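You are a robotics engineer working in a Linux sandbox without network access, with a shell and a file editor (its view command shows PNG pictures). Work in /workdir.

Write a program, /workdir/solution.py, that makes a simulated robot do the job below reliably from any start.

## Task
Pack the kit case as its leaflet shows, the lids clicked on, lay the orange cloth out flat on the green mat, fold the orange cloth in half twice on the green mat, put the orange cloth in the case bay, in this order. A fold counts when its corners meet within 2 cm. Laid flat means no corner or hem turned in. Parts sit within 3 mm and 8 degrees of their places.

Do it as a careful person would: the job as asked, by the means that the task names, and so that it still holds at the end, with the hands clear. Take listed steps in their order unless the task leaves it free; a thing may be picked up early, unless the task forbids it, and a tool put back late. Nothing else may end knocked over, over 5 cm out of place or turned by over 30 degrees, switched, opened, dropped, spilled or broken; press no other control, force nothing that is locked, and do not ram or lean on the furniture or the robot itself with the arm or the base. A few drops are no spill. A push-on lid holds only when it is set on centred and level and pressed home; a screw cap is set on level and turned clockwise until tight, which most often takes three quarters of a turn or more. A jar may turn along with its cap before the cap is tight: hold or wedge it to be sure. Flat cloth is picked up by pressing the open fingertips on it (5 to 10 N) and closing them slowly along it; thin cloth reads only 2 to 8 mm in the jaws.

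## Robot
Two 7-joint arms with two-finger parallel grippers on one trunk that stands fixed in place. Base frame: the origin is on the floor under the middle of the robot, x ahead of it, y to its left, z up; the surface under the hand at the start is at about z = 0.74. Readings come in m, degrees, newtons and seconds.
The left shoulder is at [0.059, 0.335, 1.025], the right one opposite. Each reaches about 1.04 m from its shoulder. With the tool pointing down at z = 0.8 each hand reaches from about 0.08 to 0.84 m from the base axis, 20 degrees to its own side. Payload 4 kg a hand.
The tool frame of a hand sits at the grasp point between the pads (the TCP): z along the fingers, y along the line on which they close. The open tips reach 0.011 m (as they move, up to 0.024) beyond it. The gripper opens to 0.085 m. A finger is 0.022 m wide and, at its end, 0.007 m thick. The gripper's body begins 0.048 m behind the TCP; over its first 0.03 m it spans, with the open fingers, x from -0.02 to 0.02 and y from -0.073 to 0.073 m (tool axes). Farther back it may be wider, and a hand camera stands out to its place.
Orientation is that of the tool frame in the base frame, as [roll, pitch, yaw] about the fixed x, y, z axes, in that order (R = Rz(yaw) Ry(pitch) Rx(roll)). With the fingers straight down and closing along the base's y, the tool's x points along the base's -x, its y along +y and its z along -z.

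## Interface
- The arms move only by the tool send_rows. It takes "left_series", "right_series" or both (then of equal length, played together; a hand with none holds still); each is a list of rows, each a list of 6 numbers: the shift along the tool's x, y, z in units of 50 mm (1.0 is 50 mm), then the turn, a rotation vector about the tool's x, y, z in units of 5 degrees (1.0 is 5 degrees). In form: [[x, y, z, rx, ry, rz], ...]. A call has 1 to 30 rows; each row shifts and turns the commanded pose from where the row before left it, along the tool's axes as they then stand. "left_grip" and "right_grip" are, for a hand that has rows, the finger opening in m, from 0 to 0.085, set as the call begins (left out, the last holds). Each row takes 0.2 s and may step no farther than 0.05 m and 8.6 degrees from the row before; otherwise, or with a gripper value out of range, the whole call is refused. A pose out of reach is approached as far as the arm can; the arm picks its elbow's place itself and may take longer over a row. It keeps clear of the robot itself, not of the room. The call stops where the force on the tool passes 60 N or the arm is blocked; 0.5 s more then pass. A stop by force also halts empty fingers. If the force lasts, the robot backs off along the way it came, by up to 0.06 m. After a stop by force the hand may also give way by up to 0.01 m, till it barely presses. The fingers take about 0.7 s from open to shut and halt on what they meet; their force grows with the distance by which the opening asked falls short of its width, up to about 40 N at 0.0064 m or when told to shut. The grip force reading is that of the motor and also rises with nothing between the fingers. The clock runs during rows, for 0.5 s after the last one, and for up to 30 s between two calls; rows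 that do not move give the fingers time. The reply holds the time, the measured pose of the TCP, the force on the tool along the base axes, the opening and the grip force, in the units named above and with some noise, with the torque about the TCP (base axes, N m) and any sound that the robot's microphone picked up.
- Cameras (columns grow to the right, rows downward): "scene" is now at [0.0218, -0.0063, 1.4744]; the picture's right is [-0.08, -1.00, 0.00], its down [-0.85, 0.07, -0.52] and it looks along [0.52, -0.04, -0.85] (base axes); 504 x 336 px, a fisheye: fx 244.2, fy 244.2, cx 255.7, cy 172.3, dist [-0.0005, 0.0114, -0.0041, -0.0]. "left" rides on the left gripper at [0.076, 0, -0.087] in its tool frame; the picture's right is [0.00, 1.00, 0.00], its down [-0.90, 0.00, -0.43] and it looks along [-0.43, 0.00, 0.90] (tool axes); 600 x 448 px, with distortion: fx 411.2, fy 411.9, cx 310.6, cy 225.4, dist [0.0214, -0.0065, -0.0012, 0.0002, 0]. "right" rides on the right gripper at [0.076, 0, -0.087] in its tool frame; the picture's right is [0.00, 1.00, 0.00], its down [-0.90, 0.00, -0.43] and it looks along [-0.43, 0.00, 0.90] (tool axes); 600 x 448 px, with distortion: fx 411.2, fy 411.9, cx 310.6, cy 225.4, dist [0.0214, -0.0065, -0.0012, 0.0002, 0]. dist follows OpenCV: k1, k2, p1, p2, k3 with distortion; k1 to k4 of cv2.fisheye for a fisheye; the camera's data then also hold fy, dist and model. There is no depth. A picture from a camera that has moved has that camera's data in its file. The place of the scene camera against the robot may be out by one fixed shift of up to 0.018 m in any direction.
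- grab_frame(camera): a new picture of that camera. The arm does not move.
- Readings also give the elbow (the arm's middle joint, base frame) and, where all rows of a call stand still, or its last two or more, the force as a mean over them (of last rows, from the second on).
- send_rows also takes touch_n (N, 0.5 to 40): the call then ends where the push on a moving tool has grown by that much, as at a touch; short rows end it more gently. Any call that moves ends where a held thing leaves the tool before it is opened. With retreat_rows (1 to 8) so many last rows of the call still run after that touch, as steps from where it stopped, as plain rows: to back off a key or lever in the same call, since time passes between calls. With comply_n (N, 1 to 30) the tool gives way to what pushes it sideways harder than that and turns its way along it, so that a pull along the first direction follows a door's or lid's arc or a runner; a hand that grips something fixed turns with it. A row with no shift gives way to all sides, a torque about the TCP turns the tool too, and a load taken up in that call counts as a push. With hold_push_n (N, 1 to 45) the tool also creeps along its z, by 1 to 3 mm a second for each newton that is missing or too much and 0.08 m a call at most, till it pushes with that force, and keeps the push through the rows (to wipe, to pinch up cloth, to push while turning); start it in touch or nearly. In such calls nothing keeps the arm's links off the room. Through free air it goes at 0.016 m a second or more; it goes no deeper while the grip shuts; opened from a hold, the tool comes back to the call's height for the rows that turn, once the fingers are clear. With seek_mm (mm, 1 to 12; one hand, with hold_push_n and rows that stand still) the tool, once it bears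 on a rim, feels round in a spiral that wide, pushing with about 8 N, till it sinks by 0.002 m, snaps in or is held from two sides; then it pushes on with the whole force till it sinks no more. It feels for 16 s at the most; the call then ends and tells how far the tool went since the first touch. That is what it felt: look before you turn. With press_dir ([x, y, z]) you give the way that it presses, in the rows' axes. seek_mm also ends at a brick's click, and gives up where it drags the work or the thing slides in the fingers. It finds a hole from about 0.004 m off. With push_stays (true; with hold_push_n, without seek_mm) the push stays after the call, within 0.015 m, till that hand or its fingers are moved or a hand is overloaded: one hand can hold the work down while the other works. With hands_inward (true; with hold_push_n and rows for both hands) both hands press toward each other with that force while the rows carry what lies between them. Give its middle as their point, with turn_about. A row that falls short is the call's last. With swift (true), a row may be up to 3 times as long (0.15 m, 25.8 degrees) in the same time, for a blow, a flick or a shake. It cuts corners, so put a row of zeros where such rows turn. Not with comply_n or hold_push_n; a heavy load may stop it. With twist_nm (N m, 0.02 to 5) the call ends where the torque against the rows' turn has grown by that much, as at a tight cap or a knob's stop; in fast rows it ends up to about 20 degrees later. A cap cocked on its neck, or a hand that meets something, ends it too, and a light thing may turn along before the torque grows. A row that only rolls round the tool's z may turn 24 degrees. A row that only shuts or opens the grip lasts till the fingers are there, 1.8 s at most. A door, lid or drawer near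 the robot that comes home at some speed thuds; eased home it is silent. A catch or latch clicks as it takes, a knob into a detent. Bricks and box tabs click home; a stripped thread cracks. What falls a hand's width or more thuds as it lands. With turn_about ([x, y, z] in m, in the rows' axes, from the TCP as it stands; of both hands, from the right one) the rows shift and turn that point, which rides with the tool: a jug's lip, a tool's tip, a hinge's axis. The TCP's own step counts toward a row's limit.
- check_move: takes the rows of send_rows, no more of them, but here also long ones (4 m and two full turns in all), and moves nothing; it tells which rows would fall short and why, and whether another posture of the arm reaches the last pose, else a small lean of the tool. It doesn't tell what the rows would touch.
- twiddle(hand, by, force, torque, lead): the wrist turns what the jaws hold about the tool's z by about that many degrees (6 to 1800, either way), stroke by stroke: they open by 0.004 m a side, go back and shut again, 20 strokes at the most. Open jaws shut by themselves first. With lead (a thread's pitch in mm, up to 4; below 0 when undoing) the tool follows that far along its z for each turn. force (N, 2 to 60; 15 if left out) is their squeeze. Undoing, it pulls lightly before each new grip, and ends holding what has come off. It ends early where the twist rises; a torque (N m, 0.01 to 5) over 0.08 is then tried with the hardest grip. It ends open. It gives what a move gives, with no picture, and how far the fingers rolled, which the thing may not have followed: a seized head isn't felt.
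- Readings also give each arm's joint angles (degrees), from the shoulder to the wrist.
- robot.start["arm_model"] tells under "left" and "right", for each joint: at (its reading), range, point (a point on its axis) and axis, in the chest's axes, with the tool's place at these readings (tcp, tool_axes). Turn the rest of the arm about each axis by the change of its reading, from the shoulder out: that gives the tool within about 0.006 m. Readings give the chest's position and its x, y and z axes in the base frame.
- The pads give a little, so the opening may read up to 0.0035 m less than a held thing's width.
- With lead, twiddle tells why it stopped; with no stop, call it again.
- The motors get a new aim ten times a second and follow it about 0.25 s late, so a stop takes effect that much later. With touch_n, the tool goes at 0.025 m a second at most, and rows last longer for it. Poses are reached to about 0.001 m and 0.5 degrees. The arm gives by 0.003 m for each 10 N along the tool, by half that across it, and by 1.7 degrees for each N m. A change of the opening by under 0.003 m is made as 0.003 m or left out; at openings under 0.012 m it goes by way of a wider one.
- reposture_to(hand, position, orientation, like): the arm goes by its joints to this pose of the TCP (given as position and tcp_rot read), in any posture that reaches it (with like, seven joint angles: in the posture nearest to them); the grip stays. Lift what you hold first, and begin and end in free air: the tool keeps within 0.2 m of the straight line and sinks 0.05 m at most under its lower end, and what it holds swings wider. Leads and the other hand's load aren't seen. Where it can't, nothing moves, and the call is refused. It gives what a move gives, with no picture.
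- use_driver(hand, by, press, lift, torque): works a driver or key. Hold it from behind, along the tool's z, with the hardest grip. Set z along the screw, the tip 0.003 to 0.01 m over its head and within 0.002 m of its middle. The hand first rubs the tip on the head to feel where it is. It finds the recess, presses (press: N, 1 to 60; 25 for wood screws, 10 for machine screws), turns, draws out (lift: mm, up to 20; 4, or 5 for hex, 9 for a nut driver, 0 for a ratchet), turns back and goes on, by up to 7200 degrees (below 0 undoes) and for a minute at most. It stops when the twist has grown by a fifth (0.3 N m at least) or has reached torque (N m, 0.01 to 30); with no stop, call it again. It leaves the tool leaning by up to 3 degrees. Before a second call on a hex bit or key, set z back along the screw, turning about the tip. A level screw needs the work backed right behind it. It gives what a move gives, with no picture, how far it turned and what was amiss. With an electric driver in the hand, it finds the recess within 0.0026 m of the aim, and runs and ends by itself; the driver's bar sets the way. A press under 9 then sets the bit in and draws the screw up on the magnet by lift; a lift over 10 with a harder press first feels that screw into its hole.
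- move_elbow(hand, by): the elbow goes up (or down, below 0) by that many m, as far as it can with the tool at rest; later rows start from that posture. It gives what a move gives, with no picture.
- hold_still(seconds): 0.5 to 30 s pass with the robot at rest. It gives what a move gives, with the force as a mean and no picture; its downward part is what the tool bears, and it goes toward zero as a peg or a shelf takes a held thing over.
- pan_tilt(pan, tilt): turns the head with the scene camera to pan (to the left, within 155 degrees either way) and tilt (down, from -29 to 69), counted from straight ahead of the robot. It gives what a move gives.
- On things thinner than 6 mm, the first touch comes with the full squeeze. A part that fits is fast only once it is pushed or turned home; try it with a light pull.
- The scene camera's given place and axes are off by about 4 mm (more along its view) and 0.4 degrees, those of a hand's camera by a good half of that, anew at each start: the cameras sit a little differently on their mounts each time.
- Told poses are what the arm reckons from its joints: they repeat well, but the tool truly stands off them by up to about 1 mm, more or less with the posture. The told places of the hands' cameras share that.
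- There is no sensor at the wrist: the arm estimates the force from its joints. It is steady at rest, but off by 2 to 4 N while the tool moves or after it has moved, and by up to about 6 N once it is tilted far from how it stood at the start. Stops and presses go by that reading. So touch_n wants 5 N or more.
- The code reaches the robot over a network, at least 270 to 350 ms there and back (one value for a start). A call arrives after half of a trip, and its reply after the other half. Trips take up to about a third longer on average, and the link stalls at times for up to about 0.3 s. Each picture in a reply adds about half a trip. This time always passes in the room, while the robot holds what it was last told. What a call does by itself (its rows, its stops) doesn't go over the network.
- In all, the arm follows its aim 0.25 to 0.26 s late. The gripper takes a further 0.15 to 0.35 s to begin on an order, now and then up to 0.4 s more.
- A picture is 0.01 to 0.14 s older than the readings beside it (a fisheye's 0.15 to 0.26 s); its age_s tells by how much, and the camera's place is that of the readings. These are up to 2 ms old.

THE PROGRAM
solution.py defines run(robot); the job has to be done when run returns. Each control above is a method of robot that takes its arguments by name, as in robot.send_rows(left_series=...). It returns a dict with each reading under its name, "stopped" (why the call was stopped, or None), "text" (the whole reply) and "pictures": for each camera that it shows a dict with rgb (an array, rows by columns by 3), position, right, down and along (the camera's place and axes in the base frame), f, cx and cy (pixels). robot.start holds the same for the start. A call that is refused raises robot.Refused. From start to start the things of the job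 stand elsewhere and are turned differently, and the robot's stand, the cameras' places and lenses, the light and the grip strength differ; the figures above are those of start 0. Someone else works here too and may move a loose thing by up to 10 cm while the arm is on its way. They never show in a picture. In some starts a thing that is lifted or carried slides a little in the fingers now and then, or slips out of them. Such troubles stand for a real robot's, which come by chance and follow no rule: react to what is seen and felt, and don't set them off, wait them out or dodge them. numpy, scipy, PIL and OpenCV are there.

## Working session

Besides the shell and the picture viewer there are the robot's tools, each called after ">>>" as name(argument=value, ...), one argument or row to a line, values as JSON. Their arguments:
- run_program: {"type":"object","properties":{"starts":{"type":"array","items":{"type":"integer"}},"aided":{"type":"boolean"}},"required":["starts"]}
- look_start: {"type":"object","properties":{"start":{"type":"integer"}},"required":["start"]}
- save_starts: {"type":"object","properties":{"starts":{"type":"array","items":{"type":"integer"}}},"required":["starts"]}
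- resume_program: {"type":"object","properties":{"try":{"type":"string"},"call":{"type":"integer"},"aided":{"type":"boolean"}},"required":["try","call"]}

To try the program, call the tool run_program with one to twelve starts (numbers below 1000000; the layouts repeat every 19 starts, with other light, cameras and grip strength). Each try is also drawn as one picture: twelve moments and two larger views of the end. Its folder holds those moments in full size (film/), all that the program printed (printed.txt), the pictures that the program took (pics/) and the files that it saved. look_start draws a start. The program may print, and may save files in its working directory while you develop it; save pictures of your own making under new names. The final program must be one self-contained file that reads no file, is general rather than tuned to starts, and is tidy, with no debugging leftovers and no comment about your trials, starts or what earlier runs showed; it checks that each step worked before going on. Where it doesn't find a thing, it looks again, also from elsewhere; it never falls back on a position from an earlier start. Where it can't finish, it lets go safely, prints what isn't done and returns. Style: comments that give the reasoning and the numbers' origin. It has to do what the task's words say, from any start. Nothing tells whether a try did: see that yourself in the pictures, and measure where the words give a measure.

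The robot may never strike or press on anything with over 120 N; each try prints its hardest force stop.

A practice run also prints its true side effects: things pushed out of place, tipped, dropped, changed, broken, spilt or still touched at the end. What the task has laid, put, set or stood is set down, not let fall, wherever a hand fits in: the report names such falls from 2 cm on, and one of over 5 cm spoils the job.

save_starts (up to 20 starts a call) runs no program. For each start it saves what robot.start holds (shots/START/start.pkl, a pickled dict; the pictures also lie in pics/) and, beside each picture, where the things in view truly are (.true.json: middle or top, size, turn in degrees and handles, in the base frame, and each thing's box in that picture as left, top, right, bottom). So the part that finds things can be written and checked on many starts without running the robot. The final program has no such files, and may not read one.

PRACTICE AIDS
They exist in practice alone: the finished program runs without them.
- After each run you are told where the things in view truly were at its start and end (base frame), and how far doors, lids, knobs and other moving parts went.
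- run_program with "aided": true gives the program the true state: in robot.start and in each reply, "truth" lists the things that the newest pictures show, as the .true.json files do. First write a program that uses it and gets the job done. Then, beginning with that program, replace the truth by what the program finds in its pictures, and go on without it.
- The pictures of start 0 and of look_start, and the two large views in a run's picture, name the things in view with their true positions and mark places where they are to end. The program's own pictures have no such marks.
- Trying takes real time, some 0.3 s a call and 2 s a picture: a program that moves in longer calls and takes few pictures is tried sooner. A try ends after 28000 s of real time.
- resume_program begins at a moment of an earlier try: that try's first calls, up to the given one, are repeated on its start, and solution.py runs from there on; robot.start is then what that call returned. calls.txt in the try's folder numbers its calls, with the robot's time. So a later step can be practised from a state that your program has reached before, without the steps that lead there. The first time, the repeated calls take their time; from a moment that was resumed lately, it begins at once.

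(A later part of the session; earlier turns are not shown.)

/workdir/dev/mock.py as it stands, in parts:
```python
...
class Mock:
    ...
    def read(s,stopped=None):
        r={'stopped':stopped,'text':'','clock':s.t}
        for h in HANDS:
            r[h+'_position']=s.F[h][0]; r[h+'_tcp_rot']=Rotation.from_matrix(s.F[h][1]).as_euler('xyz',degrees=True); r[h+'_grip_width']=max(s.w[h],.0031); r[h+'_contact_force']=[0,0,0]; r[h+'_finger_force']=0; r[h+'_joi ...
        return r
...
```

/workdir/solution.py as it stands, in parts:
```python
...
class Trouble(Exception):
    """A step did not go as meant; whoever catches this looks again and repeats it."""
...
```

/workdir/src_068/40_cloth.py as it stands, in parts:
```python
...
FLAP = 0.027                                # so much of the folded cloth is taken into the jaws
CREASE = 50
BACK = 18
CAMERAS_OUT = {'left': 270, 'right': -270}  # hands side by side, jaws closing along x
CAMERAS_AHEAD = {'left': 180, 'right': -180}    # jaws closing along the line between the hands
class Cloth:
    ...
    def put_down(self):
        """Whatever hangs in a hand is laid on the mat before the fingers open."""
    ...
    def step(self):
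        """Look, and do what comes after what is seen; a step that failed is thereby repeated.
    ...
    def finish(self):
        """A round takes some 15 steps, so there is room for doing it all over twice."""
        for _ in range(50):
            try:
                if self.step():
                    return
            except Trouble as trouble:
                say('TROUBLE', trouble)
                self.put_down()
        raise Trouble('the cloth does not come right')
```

```bash
cd /workdir; cat src/20_vision.py src/35_outline.py
```

```text
# ---------------------------------------------------------------------------------- pictures
# A colour is (hue, half width of its hue band, least saturation), with room for a colour cast.

COLOURS = {'red': (-2, 11, 0.45), 'yellow': (45, 10, 0.55), 'blue': (224, 25, 0.40),
           'green': (148, 35, 0.18), 'cloth': (19, 13, 0.36), 'wood': (24, 16, 0.30),
           'dark': (15, 13, 0.25)}
GRID = 0.05                                 # pitch of the lines printed on the mat
MAT = vec(0.46, 0.41)


def finger_reach(width):
    """How far the fingertips stand beyond the TCP: they swing on 57 mm links."""
    return TIP - 0.057 * (1 - np.cos(np.arcsin((width / 2 - 0.005) / 0.057)))


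class View:
    """A picture and its camera.  fix is a shift and a turn of the camera along its own axes."""

    def __init__(self, picture, fix=np.zeros(6)):
        self.rgb = np.ascontiguousarray(picture['rgb'], np.uint8)
        self.told = vec(*picture['position']), np.array(
            [picture[axis] for axis in ('right', 'down', 'along')], float).T
        self.focal = vec(picture['f'], picture.get('fy', picture['f']))
        self.centre = vec(picture['cx'], picture['cy'])
        self.dist = vec(*picture.get('dist', [0] * 5))
        self.fisheye = picture.get('model') == 'fisheye'
        self.smooth = cv2.GaussianBlur(self.rgb.astype(np.float32) / 255, (0, 0), 0.7)
        self.hue, self.saturation, self.value = cv2.split(
            cv2.cvtColor(self.smooth, cv2.COLOR_RGB2HSV))
        self.clear = np.ones(self.value.shape, np.uint8)
        self.correct(fix)

    def correct(self, fix):
        origin, axes = self.told
        self.origin = origin + axes @ fix[:3]
        self.axes = axes @ Rotation.from_rotvec(fix[3:]).as_matrix()

    def hide_fingers(self, tcp, axes, width):
        """Mark what the hand's own fingers cover: each pad and the links that widen behind it."""
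        reach, inner = finger_reach(width), width / 2

        def box(half, across, along):
            return list(itertools.product((-half, half), across, along))

        pad = box(0.012, (inner + 0.0005, inner + 0.009), (reach + 0.001, reach - 0.039))
        knuckle = box(0.014, (inner + 0.006, inner + 0.021), (reach - 0.022, reach - 0.045))
        links = box(0.021, (0.03, inner + 0.04), (-0.045, -0.055))
        for corners, side in itertools.product((pad, pad[2:4] + pad[6:] + knuckle, knuckle + links), (1, -1)):
            pixels = self.pixels(tcp + vec(*corners) * (1, side, 1) @ axes.T)
            cv2.fillConvexPoly(self.clear, cv2.convexHull(pixels.round().astype(np.int32)), 0)

    def pixels(self, points):
        local = (points - self.origin) @ self.axes
        flat = local[..., :2] / np.maximum(local[..., 2:], 1e-3)
        flat = flat * np.minimum(1, (30 if self.fisheye else 1.6) / (norm(flat)[..., None] + 1e-9))
        x, y = flat[..., 0], flat[..., 1]
        r2 = x * x + y * y + 1e-12
        if self.fisheye:
            angle = np.arctan(np.sqrt(r2))
            bent = angle * np.polyval([*self.dist[3::-1], 1], angle ** 2)
            return flat * (bent / np.sqrt(r2))[..., None] * self.focal + self.centre
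        k1, k2, p1, p2, k3 = self.dist
        radial = 1 + r2 * (k1 + r2 * (k2 + r2 * k3))
        return np.stack([x * radial + 2 * p1 * x * y + p2 * (r2 + 2 * x * x),
                         y * radial + 2 * p2 * x * y + p1 * (r2 + 2 * y * y)], -1) \
            * self.focal + self.centre

    def rays(self, pixels):
        """Directions in the camera's own axes."""
        flat = ((np.asarray(pixels, float) - self.centre) / self.focal).reshape(-1, 1, 2)
        straighten = cv2.fisheye.undistortPoints if self.fisheye else cv2.undistortPoints
        return at_height(straighten(flat, np.eye(3), self.dist).reshape(-1, 2), 1.0)

    def hit(self, rays, z=TABLE):
        """Where rays meet the level z."""
        ways = rays @ self.axes.T
        return self.origin[:2] + ways[:, :2] * ((z - self.origin[2]) / np.minimum(ways[:, 2], -1e-3))[:, None]

    def colour(self, name):
        hue, band, least = COLOURS[name]
        return ((abs(wrap(self.hue - hue)) < band) & (self.saturation > least)
                & (self.value > 0.08) & (self.clear > 0)).astype(np.uint8)

    def gradients(self):
        """The colour gradient's squares and product, summed over the three channels."""
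        soft = cv2.GaussianBlur(self.smooth, (0, 0), 0.7)
        gy, gx = np.gradient(soft, axis=(0, 1)) / (soft.max(2, keepdims=True) + 0.15)
        return np.stack([(gx * gx).sum(2), (gx * gy).sum(2), (gy * gy).sum(2)], -1) \
            * self.clear[..., None]

    def edge(self, pixels, normals):
        """How clear an edge runs across each normal, 0 to 1; grain alone gives about 0.2."""
        nx, ny = normals.T
        weights = np.stack([nx * nx, 2 * nx * ny, ny * ny], -1).astype(np.float32)
        square = (self.sample(self.gradients, pixels) * weights).sum(-1)
        slope = np.sqrt(np.maximum(square, 0))
        return slope / (slope + 0.025)

    def sees(self, points):
        return self.sample(self.clear, self.pixels(points).reshape(1, -1, 2))[0] > 0.9

    @staticmethod
    def sample(image, pixels):
        """The image at those pixels (an array of rows by columns by 2); zero outside it."""
        return cv2.remap(image.astype(np.float32), pixels.astype(np.float32), None, cv2.INTER_LINEAR)


class Plan:
    """A raster over the bench: rows run along x, columns along y."""

    def __init__(self, low, high, step):
        self.low, self.step = vec(*low), step
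        self.xy = np.stack(np.meshgrid(*(np.arange(a, b, step) for a, b in zip(low, high)),
                                       indexing='ij'), -1)

    def of(self, view, image, z=TABLE):
        return view.sample(image, view.pixels(at_height(self.xy, z)))

    def place(self, points):
        """From OpenCV's (column, row) to the base frame."""
        return self.low + self.step * np.asarray(points, float)[..., ::-1]

    def cell(self, xy):
        return ((np.asarray(xy) - self.low) / self.step)[..., ::-1]

    def disc(self, radius):
        size = 2 * int(round(radius / self.step)) + 1
        return cv2.getStructuringElement(cv2.MORPH_ELLIPSE, (size, size))

    def best(self, score):
        index = np.unravel_index(np.argmax(score), score.shape)
        return self.xy[index], score[index]


def grid_rays(view):
    """Rays through the middles of the mat's pale lines, found as ridges of brightness."""
    mat = cv2.morphologyEx(view.colour('green'), cv2.MORPH_CLOSE, np.ones((5, 5)))
    mat = cv2.erode(mat, np.ones((11, 11)), borderValue=0) > 0
    level = cv2.GaussianBlur(np.log(view.smooth.mean(2) + 0.02), (0, 0), 1.2)
    gy, gx = np.gradient(level)
    (gxy, gxx), gyy = np.gradient(gx), np.gradient(gy, axis=0)
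    bend = (gxx + gyy) / 2 - np.hypot((gxx - gyy) / 2, gxy) - 1e-9
    across = 0.5 * np.arctan2(2 * gxy, gxx - gyy) + np.pi / 2
    offset = -(gx * np.cos(across) + gy * np.sin(across)) / bend
    if not mat.any():
        return np.zeros((0, 3))
    rows, columns = np.nonzero(mat & (abs(offset) < 0.6) & (bend < 0.4 * np.percentile(bend[mat], 2)))
    shift = offset[rows, columns, None] * heading(np.degrees(across[rows, columns])).T
    pixels = np.stack([columns, rows], 1) + shift
    return view.rays(pixels[::max(len(pixels) // 700, 1)])


def calibrate(views):
    """How a hand's camera really sits on its mount.

    The grid lies still while the hand turns, so there is one shift and turn of the camera that
    makes all views agree on it.  The prior is the stated 2 to 3 mm and quarter of a degree.
    """
    rays = [grid_rays(view) for view in views]
    points = np.concatenate([view.hit(r) for view, r in zip(views, rays)])
    if len(points) < 300:
        raise Trouble("the mat's grid is not in view")
    middle = points.mean(0)

    def beat(angle):
        return np.exp(2j * np.pi * turned(points - middle, -angle) / GRID).mean(0)

    angle = max(np.arange(-45, 45, 0.5), key=lambda a: abs(beat(a)).sum())
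    guess = np.r_[np.zeros(6), np.angle(beat(angle)) * GRID / 2 / np.pi, np.radians(angle)]

    def misfit(x):
        for view in views:
            view.correct(x[:6])
        seen = np.concatenate([view.hit(r) for view, r in zip(views, rays)])
        off = wrap(turned(seen - middle, -np.degrees(x[8])) - x[6:8], GRID)
        nearest = np.where(abs(off[:, 0]) < abs(off[:, 1]), off[:, 0], off[:, 1])
        return np.r_[nearest, x[:3] * 0.3, x[3:6] * 0.2]

    room = np.repeat([0.012, 0.02, 0.02], 3)
    bounds = guess - room, guess + room
    for loss, scale in (('soft_l1', 0.001), ('cauchy', 0.0004)):
        guess = least_squares(misfit, guess, bounds=bounds, loss=loss, f_scale=scale, x_scale=0.001).x
    if np.median(abs(misfit(guess))) > 0.001:
        raise Trouble("the views of the mat's grid do not agree")
    return guess[:6]


def strokes(corners, closed=True):
    """A line through the corners as pieces of about 4 mm, each given by its two ends."""
    corners = np.asarray(corners, float)
    pieces = []
    for a, b in list(zip(corners, np.roll(corners, -1, 0)))[:None if closed else -1]:
        stops = np.linspace(a, b, max(round(norm(b - a) / 0.004), 1) + 1)
        pieces += zip(stops, stops[1:])
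    return np.array(pieces)


def fit_edges(sights, moved, spans, steps):
    """Move a model till its edges lie on those in the pictures.

    sights pairs each view with the model's strokes in it; moved(points, values) places them.
    All values within the spans are tried, so that no single edge can catch the fit, and then
    twice more on finer steps.  Gives the values and the mean clearness of the edges.
    """
    best, steps = np.zeros(len(spans)), vec(*steps)
    counts = np.ceil(spans / steps)
    sights = [(view, lines[view.sees(lines.mean(1))]) for view, lines in sights]
    sights = [(view, lines) for view, lines in sights if len(lines)]
    if not sights:
        return best, 0.0
    for _ in range(3):
        trials = np.array(list(itertools.product(*(np.arange(-n, n + 1) for n in counts))))
        total = 0
        for view, lines in sights:
            ends = view.pixels(moved(lines, best))
            middle, run = ends.mean(1), ends[:, 1] - ends[:, 0]
            normals = run[:, ::-1] * (1, -1) / (norm(run)[:, None] + 1e-9)
            rates = [view.pixels(moved(lines, best + step)).mean(1) - middle for step in np.diag(steps)]
            total = total + view.edge(middle + np.tensordot(trials, rates, 1), normals).sum(1)
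        best = best + trials[np.argmax(total)] * steps
        steps, counts = steps / 3, [3] * len(steps)
    return best, total.max() / sum(len(lines) for _, lines in sights)


def rectangle(size):
    return np.array([(-1, -1), (1, -1), (1, 1), (-1, 1)]) * size / 2


def find_rectangle(views, colour, size, z, plan, yaws=(0,)):
    """Where a colour fills a rectangle and not the 3 cm round it: middle, yaw and a score to 1."""
    seen = sum(plan.of(view, view.clear, z) for view in views)
    votes = sum(plan.of(view, view.colour(colour), z) for view in views) - seen / 2
    share = votes / np.maximum(seen, 1)
    reach = int((norm(size) / 2 + 0.045) / plan.step)
    around = np.stack(np.mgrid[-reach:reach + 1, -reach:reach + 1], -1) * plan.step
    found = []
    for yaw in yaws:
        out = (abs(turned(around, -yaw)) - size / 2).max(-1)
        inside, band = out < 0, (out >= 0) & (out < 0.03)
        score = cv2.filter2D(share, -1, inside / inside.sum() - band / band.sum(),
                             borderType=cv2.BORDER_CONSTANT)
        xy, value = plan.best(score)
        found.append((xy, yaw, value))
    return max(found, key=lambda entry: entry[2])


# ---------------------------------------------------------------------------------- the cloth's outline

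CLOTH = vec(0.354, 0.254)

# inward: the bearing of the corner's bisector.  index: its place along the outline.
Corner = namedtuple('Corner', 'xy inward score index')
Flaw = namedtuple('Flaw', 'xy inward missing')
# yaw: that of the long side.  flaw: how far the outline and the rectangle are apart at the worst.
Sheet = namedtuple('Sheet', 'xy yaw size flaw')


class Outline:
    """The cloth from above, as a closed line with a point every millimetre."""

    def __init__(self, views, masks, plan, z=TABLE):
        # Each spot is taken from the camera most nearly above it: folds stand up from the bench.
        seen = np.array([plan.of(view, view.clear, z) > 0.99 for view in views])
        nearest = np.argmin([norm(plan.xy - view.origin[:2]) for view in views] + 9.0 * ~seen, 0)
        share = np.choose(nearest, [plan.of(view, mask, z) for view, mask in zip(views, masks)])
        self.shade = np.choose(nearest, [plan.of(view, np.log(view.value + 0.02), z) for view in views])
        mask = cv2.morphologyEx((share > 0.5).astype(np.uint8), cv2.MORPH_CLOSE, plan.disc(0.002))
        contours = cv2.findContours(mask, cv2.RETR_EXTERNAL, cv2.CHAIN_APPROX_NONE)[0]
        contour = max(contours, key=cv2.contourArea, default=None)
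        self.area = 0 if contour is None else cv2.contourArea(contour) * plan.step ** 2
        if self.area < 0.025 ** 2:
            raise Trouble('the cloth is not in view')
        self.plan, self.mask = plan, cv2.drawContours(0 * mask, [contour], 0, 1, -1)
        self.middle = plan.xy[self.mask > 0].mean(0)
        line = gaussian_filter1d(plan.place(contour[:, 0]), 0.001 / plan.step, axis=0, mode='wrap')
        run = np.cumsum(norm(line - np.roll(line, 1, 0)))
        self.points = np.stack([np.interp(np.arange(0, run[-1], 0.001), run, values, period=run[-1])
                                for values in line.T], 1)
        well_seen = cv2.erode(seen.any(0).astype(np.uint8), plan.disc(0.003), borderValue=0)
        self.cut_off = self.at(well_seen, self.points) < 0.5

    def at(self, image, points):
        return View.sample(image, self.plan.cell(points).reshape(1, -1, 2)).reshape(points.shape[:-1])

    def stretch(self, first, last):
        count = len(self.points)
        return self.points[(first + np.arange((last - first) % count + 1)) % count]

    def corners(self):
        """Points where two straight hems meet, best first.

        A fold also makes a point in the outline, but mostly a blunt one with curved sides, shaded
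        where it stands up.  The cloth's own corners are square, sharp and evenly lit.
        """
        before, after = (np.roll(self.points, shift, 0) - self.points for shift in (14, -14))
        pointed = (before * after).sum(1) / (norm(before) * norm(after) + 1e-9)
        pointed[self.at(self.mask, self.points + (before + after) / 4) < 0.5] = -1
        peaks = (pointed == maximum_filter1d(pointed, 21, mode='wrap')) & (pointed > -0.75)
        found = []
        for index in np.flatnonzero(peaks & ~maximum_filter1d(self.cut_off, 21, mode='wrap')):
            tip, middles, ways, wobble = self.points[index], [], [], 0
            for hem in (self.stretch(index - 22, index - 4), self.stretch(index + 4, index + 22)):
                _, spread, axes = np.linalg.svd(hem - hem.mean(0))
                middles.append(hem.mean(0))
                ways.append(axes[0] * np.sign(axes[0] @ (hem.mean(0) - tip)))
                wobble += spread[1] / np.sqrt(len(hem)) / 2
            angle, inward = abs(wrap(bearing(ways[0]) - bearing(ways[1]))), bearing(ways[0] + ways[1])
            runs = np.linalg.lstsq(np.stack([ways[0], -ways[1]], 1), middles[1] - middles[0], rcond=None)[0]
            meeting = middles[0] + runs[0] * ways[0]
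            blunt = norm(self.stretch(index - 6, index + 6) - meeting).min()
            fan = heading(inward + np.linspace(-0.33, 0.33, 7) * angle).T
            uneven = self.at(self.shade, tip + np.linspace(0.006, 0.028, 8)[:, None, None] * fan).std()
            misses = vec((angle - 88) / 22, wobble / 0.0005, max(blunt - 0.0015, 0) / 0.002, uneven / 0.06)
            found.append(Corner(meeting if blunt < 0.004 else tip, inward, 4 / (4 + misses @ misses), index))
        return sorted(found, key=lambda corner: -corner.score)

    def between(self, a, b):
        """The shorter way along the outline between two corners: x along its chord, y inward."""
        line = min(self.stretch(a.index, b.index), self.stretch(b.index, a.index), key=len)
        return turned(line - line[0], -bearing(line[-1] - line[0]))

    def chord(self, xy, way):
        """Where the line through xy keeps 25 mm inside the outline: the middle and half length."""
        steps = np.arange(-0.2, 0.2, 0.002)
        inner = cv2.erode(self.mask, self.plan.disc(0.025))
        inside = steps[self.at(inner, xy + steps[:, None] * heading(way)) > 0.5]
        if not len(inside):
            raise Trouble('the cloth has no room for the fingers')
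        return (inside[0] + inside[-1]) / 2, (inside[-1] - inside[0]) / 2

    def crossings(self, xy, way):
        """How far along that way the line through xy enters and leaves, over the width of open jaws."""
        along, aside = turned(self.points - xy, -way).T
        return [np.median(along[(abs(aside) < 0.025) & (side * along > 0)]) for side in (-1, 1)]

    def flaws(self, sheet):
        """How much may be turned in at each of the sheet's sides, and at each of its corners."""
        sides, corners = [], []
        for quarter in range(4):
            inward, size = sheet.yaw + 90 * quarter, np.roll(sheet.size, quarter)
            line = sheet.xy + turned(np.linspace(*rectangle(size)[[0, 3]], 51), inward)
            gaps = norm(line[:, None] - self.points).min(1)
            sides.append(Flaw(line[25], wrap(inward), max(gaps[6:-6].max(), CLOTH[quarter % 2] - size[0])))
            corners.append(Flaw(line[0], wrap(inward + 45), gaps[0]))
        return sides, corners

    def halving_line(self, sheet, along):
        """A point and the bearing of the line midway between the two ends that lie along that way.

        The cloth keeps a slight shear, so that line is not always square to its sides.
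        """
        x, y = turned(self.points - sheet.xy, -along).T
        ends = abs(y) < 0.8 * abs(y).max()
        slope, offset = np.mean([np.polyfit(y[end], x[end], 1) for end in (ends & (x > 0), ends & (x < 0))], 0)
        return sheet.xy + offset * heading(along), along + 90 - np.degrees(np.arctan(slope))

    def sheet(self):
        """The rectangle that most of the outline follows."""
        def outside(values):
            return (abs(turned(self.points - values[:2], -values[2])) - values[3:] / 2).max(1)

        middle, size, yaw = cv2.minAreaRect(self.points.astype(np.float32))
        values = least_squares(outside, [*middle, yaw, *size], loss='soft_l1', f_scale=0.001,
                               x_scale=[1, 1, 400, 1, 1]).x
        xy, yaw, size = values[:2], values[2], values[3:]
        gaps = norm(xy + turned(rectangle(size), yaw)[:, None] - self.points).min(1)
        flaw = max(abs(outside(values)).max(), gaps.max())
        if size[1] > size[0]:
            yaw, size = yaw + 90, size[::-1]
        return Sheet(xy, wrap(yaw, 180), size, flaw)
```

```bash
cd /workdir; ls -d runs/*start94; for d in runs/*start94; do echo $d; grep -n "TROUBLE\|TRUTH\|END\|HELD\|INSERT" $d/log.txt | cut -c1-170 | head -50; done; grep -l "slipped out" runs/*/log.txt
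```

```text
runs/047_start94
runs/047_start94
1:TRUTH red parts pot [0.516, -0.035, 0.761] tilt 0 yaw -163.0
2:TRUTH yellow parts pot [0.512, 0.302, 0.761] tilt 0 yaw -14.0
3:TRUTH blue parts pot [0.521, 0.224, 0.761] tilt 0 yaw -80.0
4:TRUTH dark pusher [0.457, 0.148, 0.768] tilt 0 yaw 76.0
5:TRUTH red pot lid [0.445, 0.215, 0.748] tilt 0 yaw -92.0
6:TRUTH yellow pot lid [0.516, 0.122, 0.748] tilt 0 yaw 106.0
7:TRUTH blue pot lid [0.44, 0.337, 0.748] tilt 0 yaw -37.0
8:TRUTH kit case [0.695, 0.2, 0.755] tilt 0 yaw -90.0
51:TRUTH red parts pot [0.516, -0.035, 0.849] tilt 0 yaw -162.0
53:TRUTH red parts pot [0.604, 0.316, 0.849] tilt 0 yaw -162.0
56:HELD ('red', 'pot') [ 0.6 -0.3 22.1] [-0.1  0.1  0.1] 0.0 0.77
57:TRUTH red parts pot [0.606, 0.284, 0.801] tilt 0 yaw 173.0
59:TRUTH red parts pot [0.606, 0.284, 0.786] tilt 0 yaw 173.0
61:TRUTH red parts pot [0.606, 0.285, 0.767] tilt 0 yaw -162.0
63:INSERT ('red', 'pot') -0.1 False
75:TRUTH yellow parts pot [0.512, 0.302, 0.85] tilt 0 yaw -14.0
77:TRUTH yellow parts pot [0.607, 0.256, 0.849] tilt 0 yaw -64.0
80:HELD ('yellow', 'pot') [-0.7 -0.5 21.5] [0.  0.4 0.7] 0.3 0.78
81:TRUTH yellow parts pot [0.606, 0.225, 0.801] tilt 0 yaw -89.0
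83:TRUTH yellow parts pot [0.606, 0.226, 0.785] tilt 0 yaw -89.0
85:TRUTH yellow parts pot [0.606, 0.225, 0.767] tilt 0 yaw -65.0
87:INSERT ('yellow', 'pot') -0.2 False
95:TRUTH blue parts pot [0.509, 0.279, 0.761] tilt 0 yaw -82.0
97:TRUTH blue parts pot [0.501, 0.317, 0.761] tilt 0 yaw -83.0
101:TROUBLE the blue pot is not in the jaws
122:TRUTH blue parts pot [0.502, 0.318, 0.85] tilt 0 yaw -84.0
124:TRUTH blue parts pot [0.507, 0.343, 0.762] tilt 90 yaw -152.0
126:TROUBLE stopped in row 4 (left hand): the held thing left the tool; the commanded pose is now the measured one
156:TROUBLE the blue pot is not to be found
161:END the blue pot could not be packed
```

```bash
cd /workdir; python - <<'E'
import re
p='src/40_cloth.py'; s=open(p).read()
s=s.replace('''CREASE = 50
BACK = 18
''','''CREASE = 50                                 # degrees by which a fold is bent back to keep it raised
BACK = 18                                   # the lean at which the bend takes as much from either half
''')
s=s.replace('''        """A round takes some 15 steps, so there is room for doing it all over twice."""
        for _ in range(50):
            try:
                if self.step():
                    return
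            except Trouble as trouble:
                say('TROUBLE', trouble)
                self.put_down()
        raise Trouble('the cloth does not come right')''','''        """A round takes some 15 steps, so there is room for doing it all over twice."""
        troubles = 0
        for _ in range(50):
            try:
                if self.step():
                    return
                troubles = 0
            except Trouble as trouble:
                say('TROUBLE', trouble)
                self.put_down()
                troubles += 1
                if troubles == 8:
                    raise
        raise Trouble('the cloth does not come right')''')
open(p,'w').write(s)
E
cat > dev/var.py <<'E'

MAX_REAL=3150
_say=say
def say(*a):
    _say(*a)
    if a[:2]==('STEP','redo') and _t.time()-_t0>2300: raise SystemExit('dev stop')
E
cat src/*.py dev/hook.py dev/var.py > solution.py; python -c "import ast;ast.parse(open('solution.py').read())"; grep -n "^def run" solution.py
```

```text
1755:def run(robot):
```

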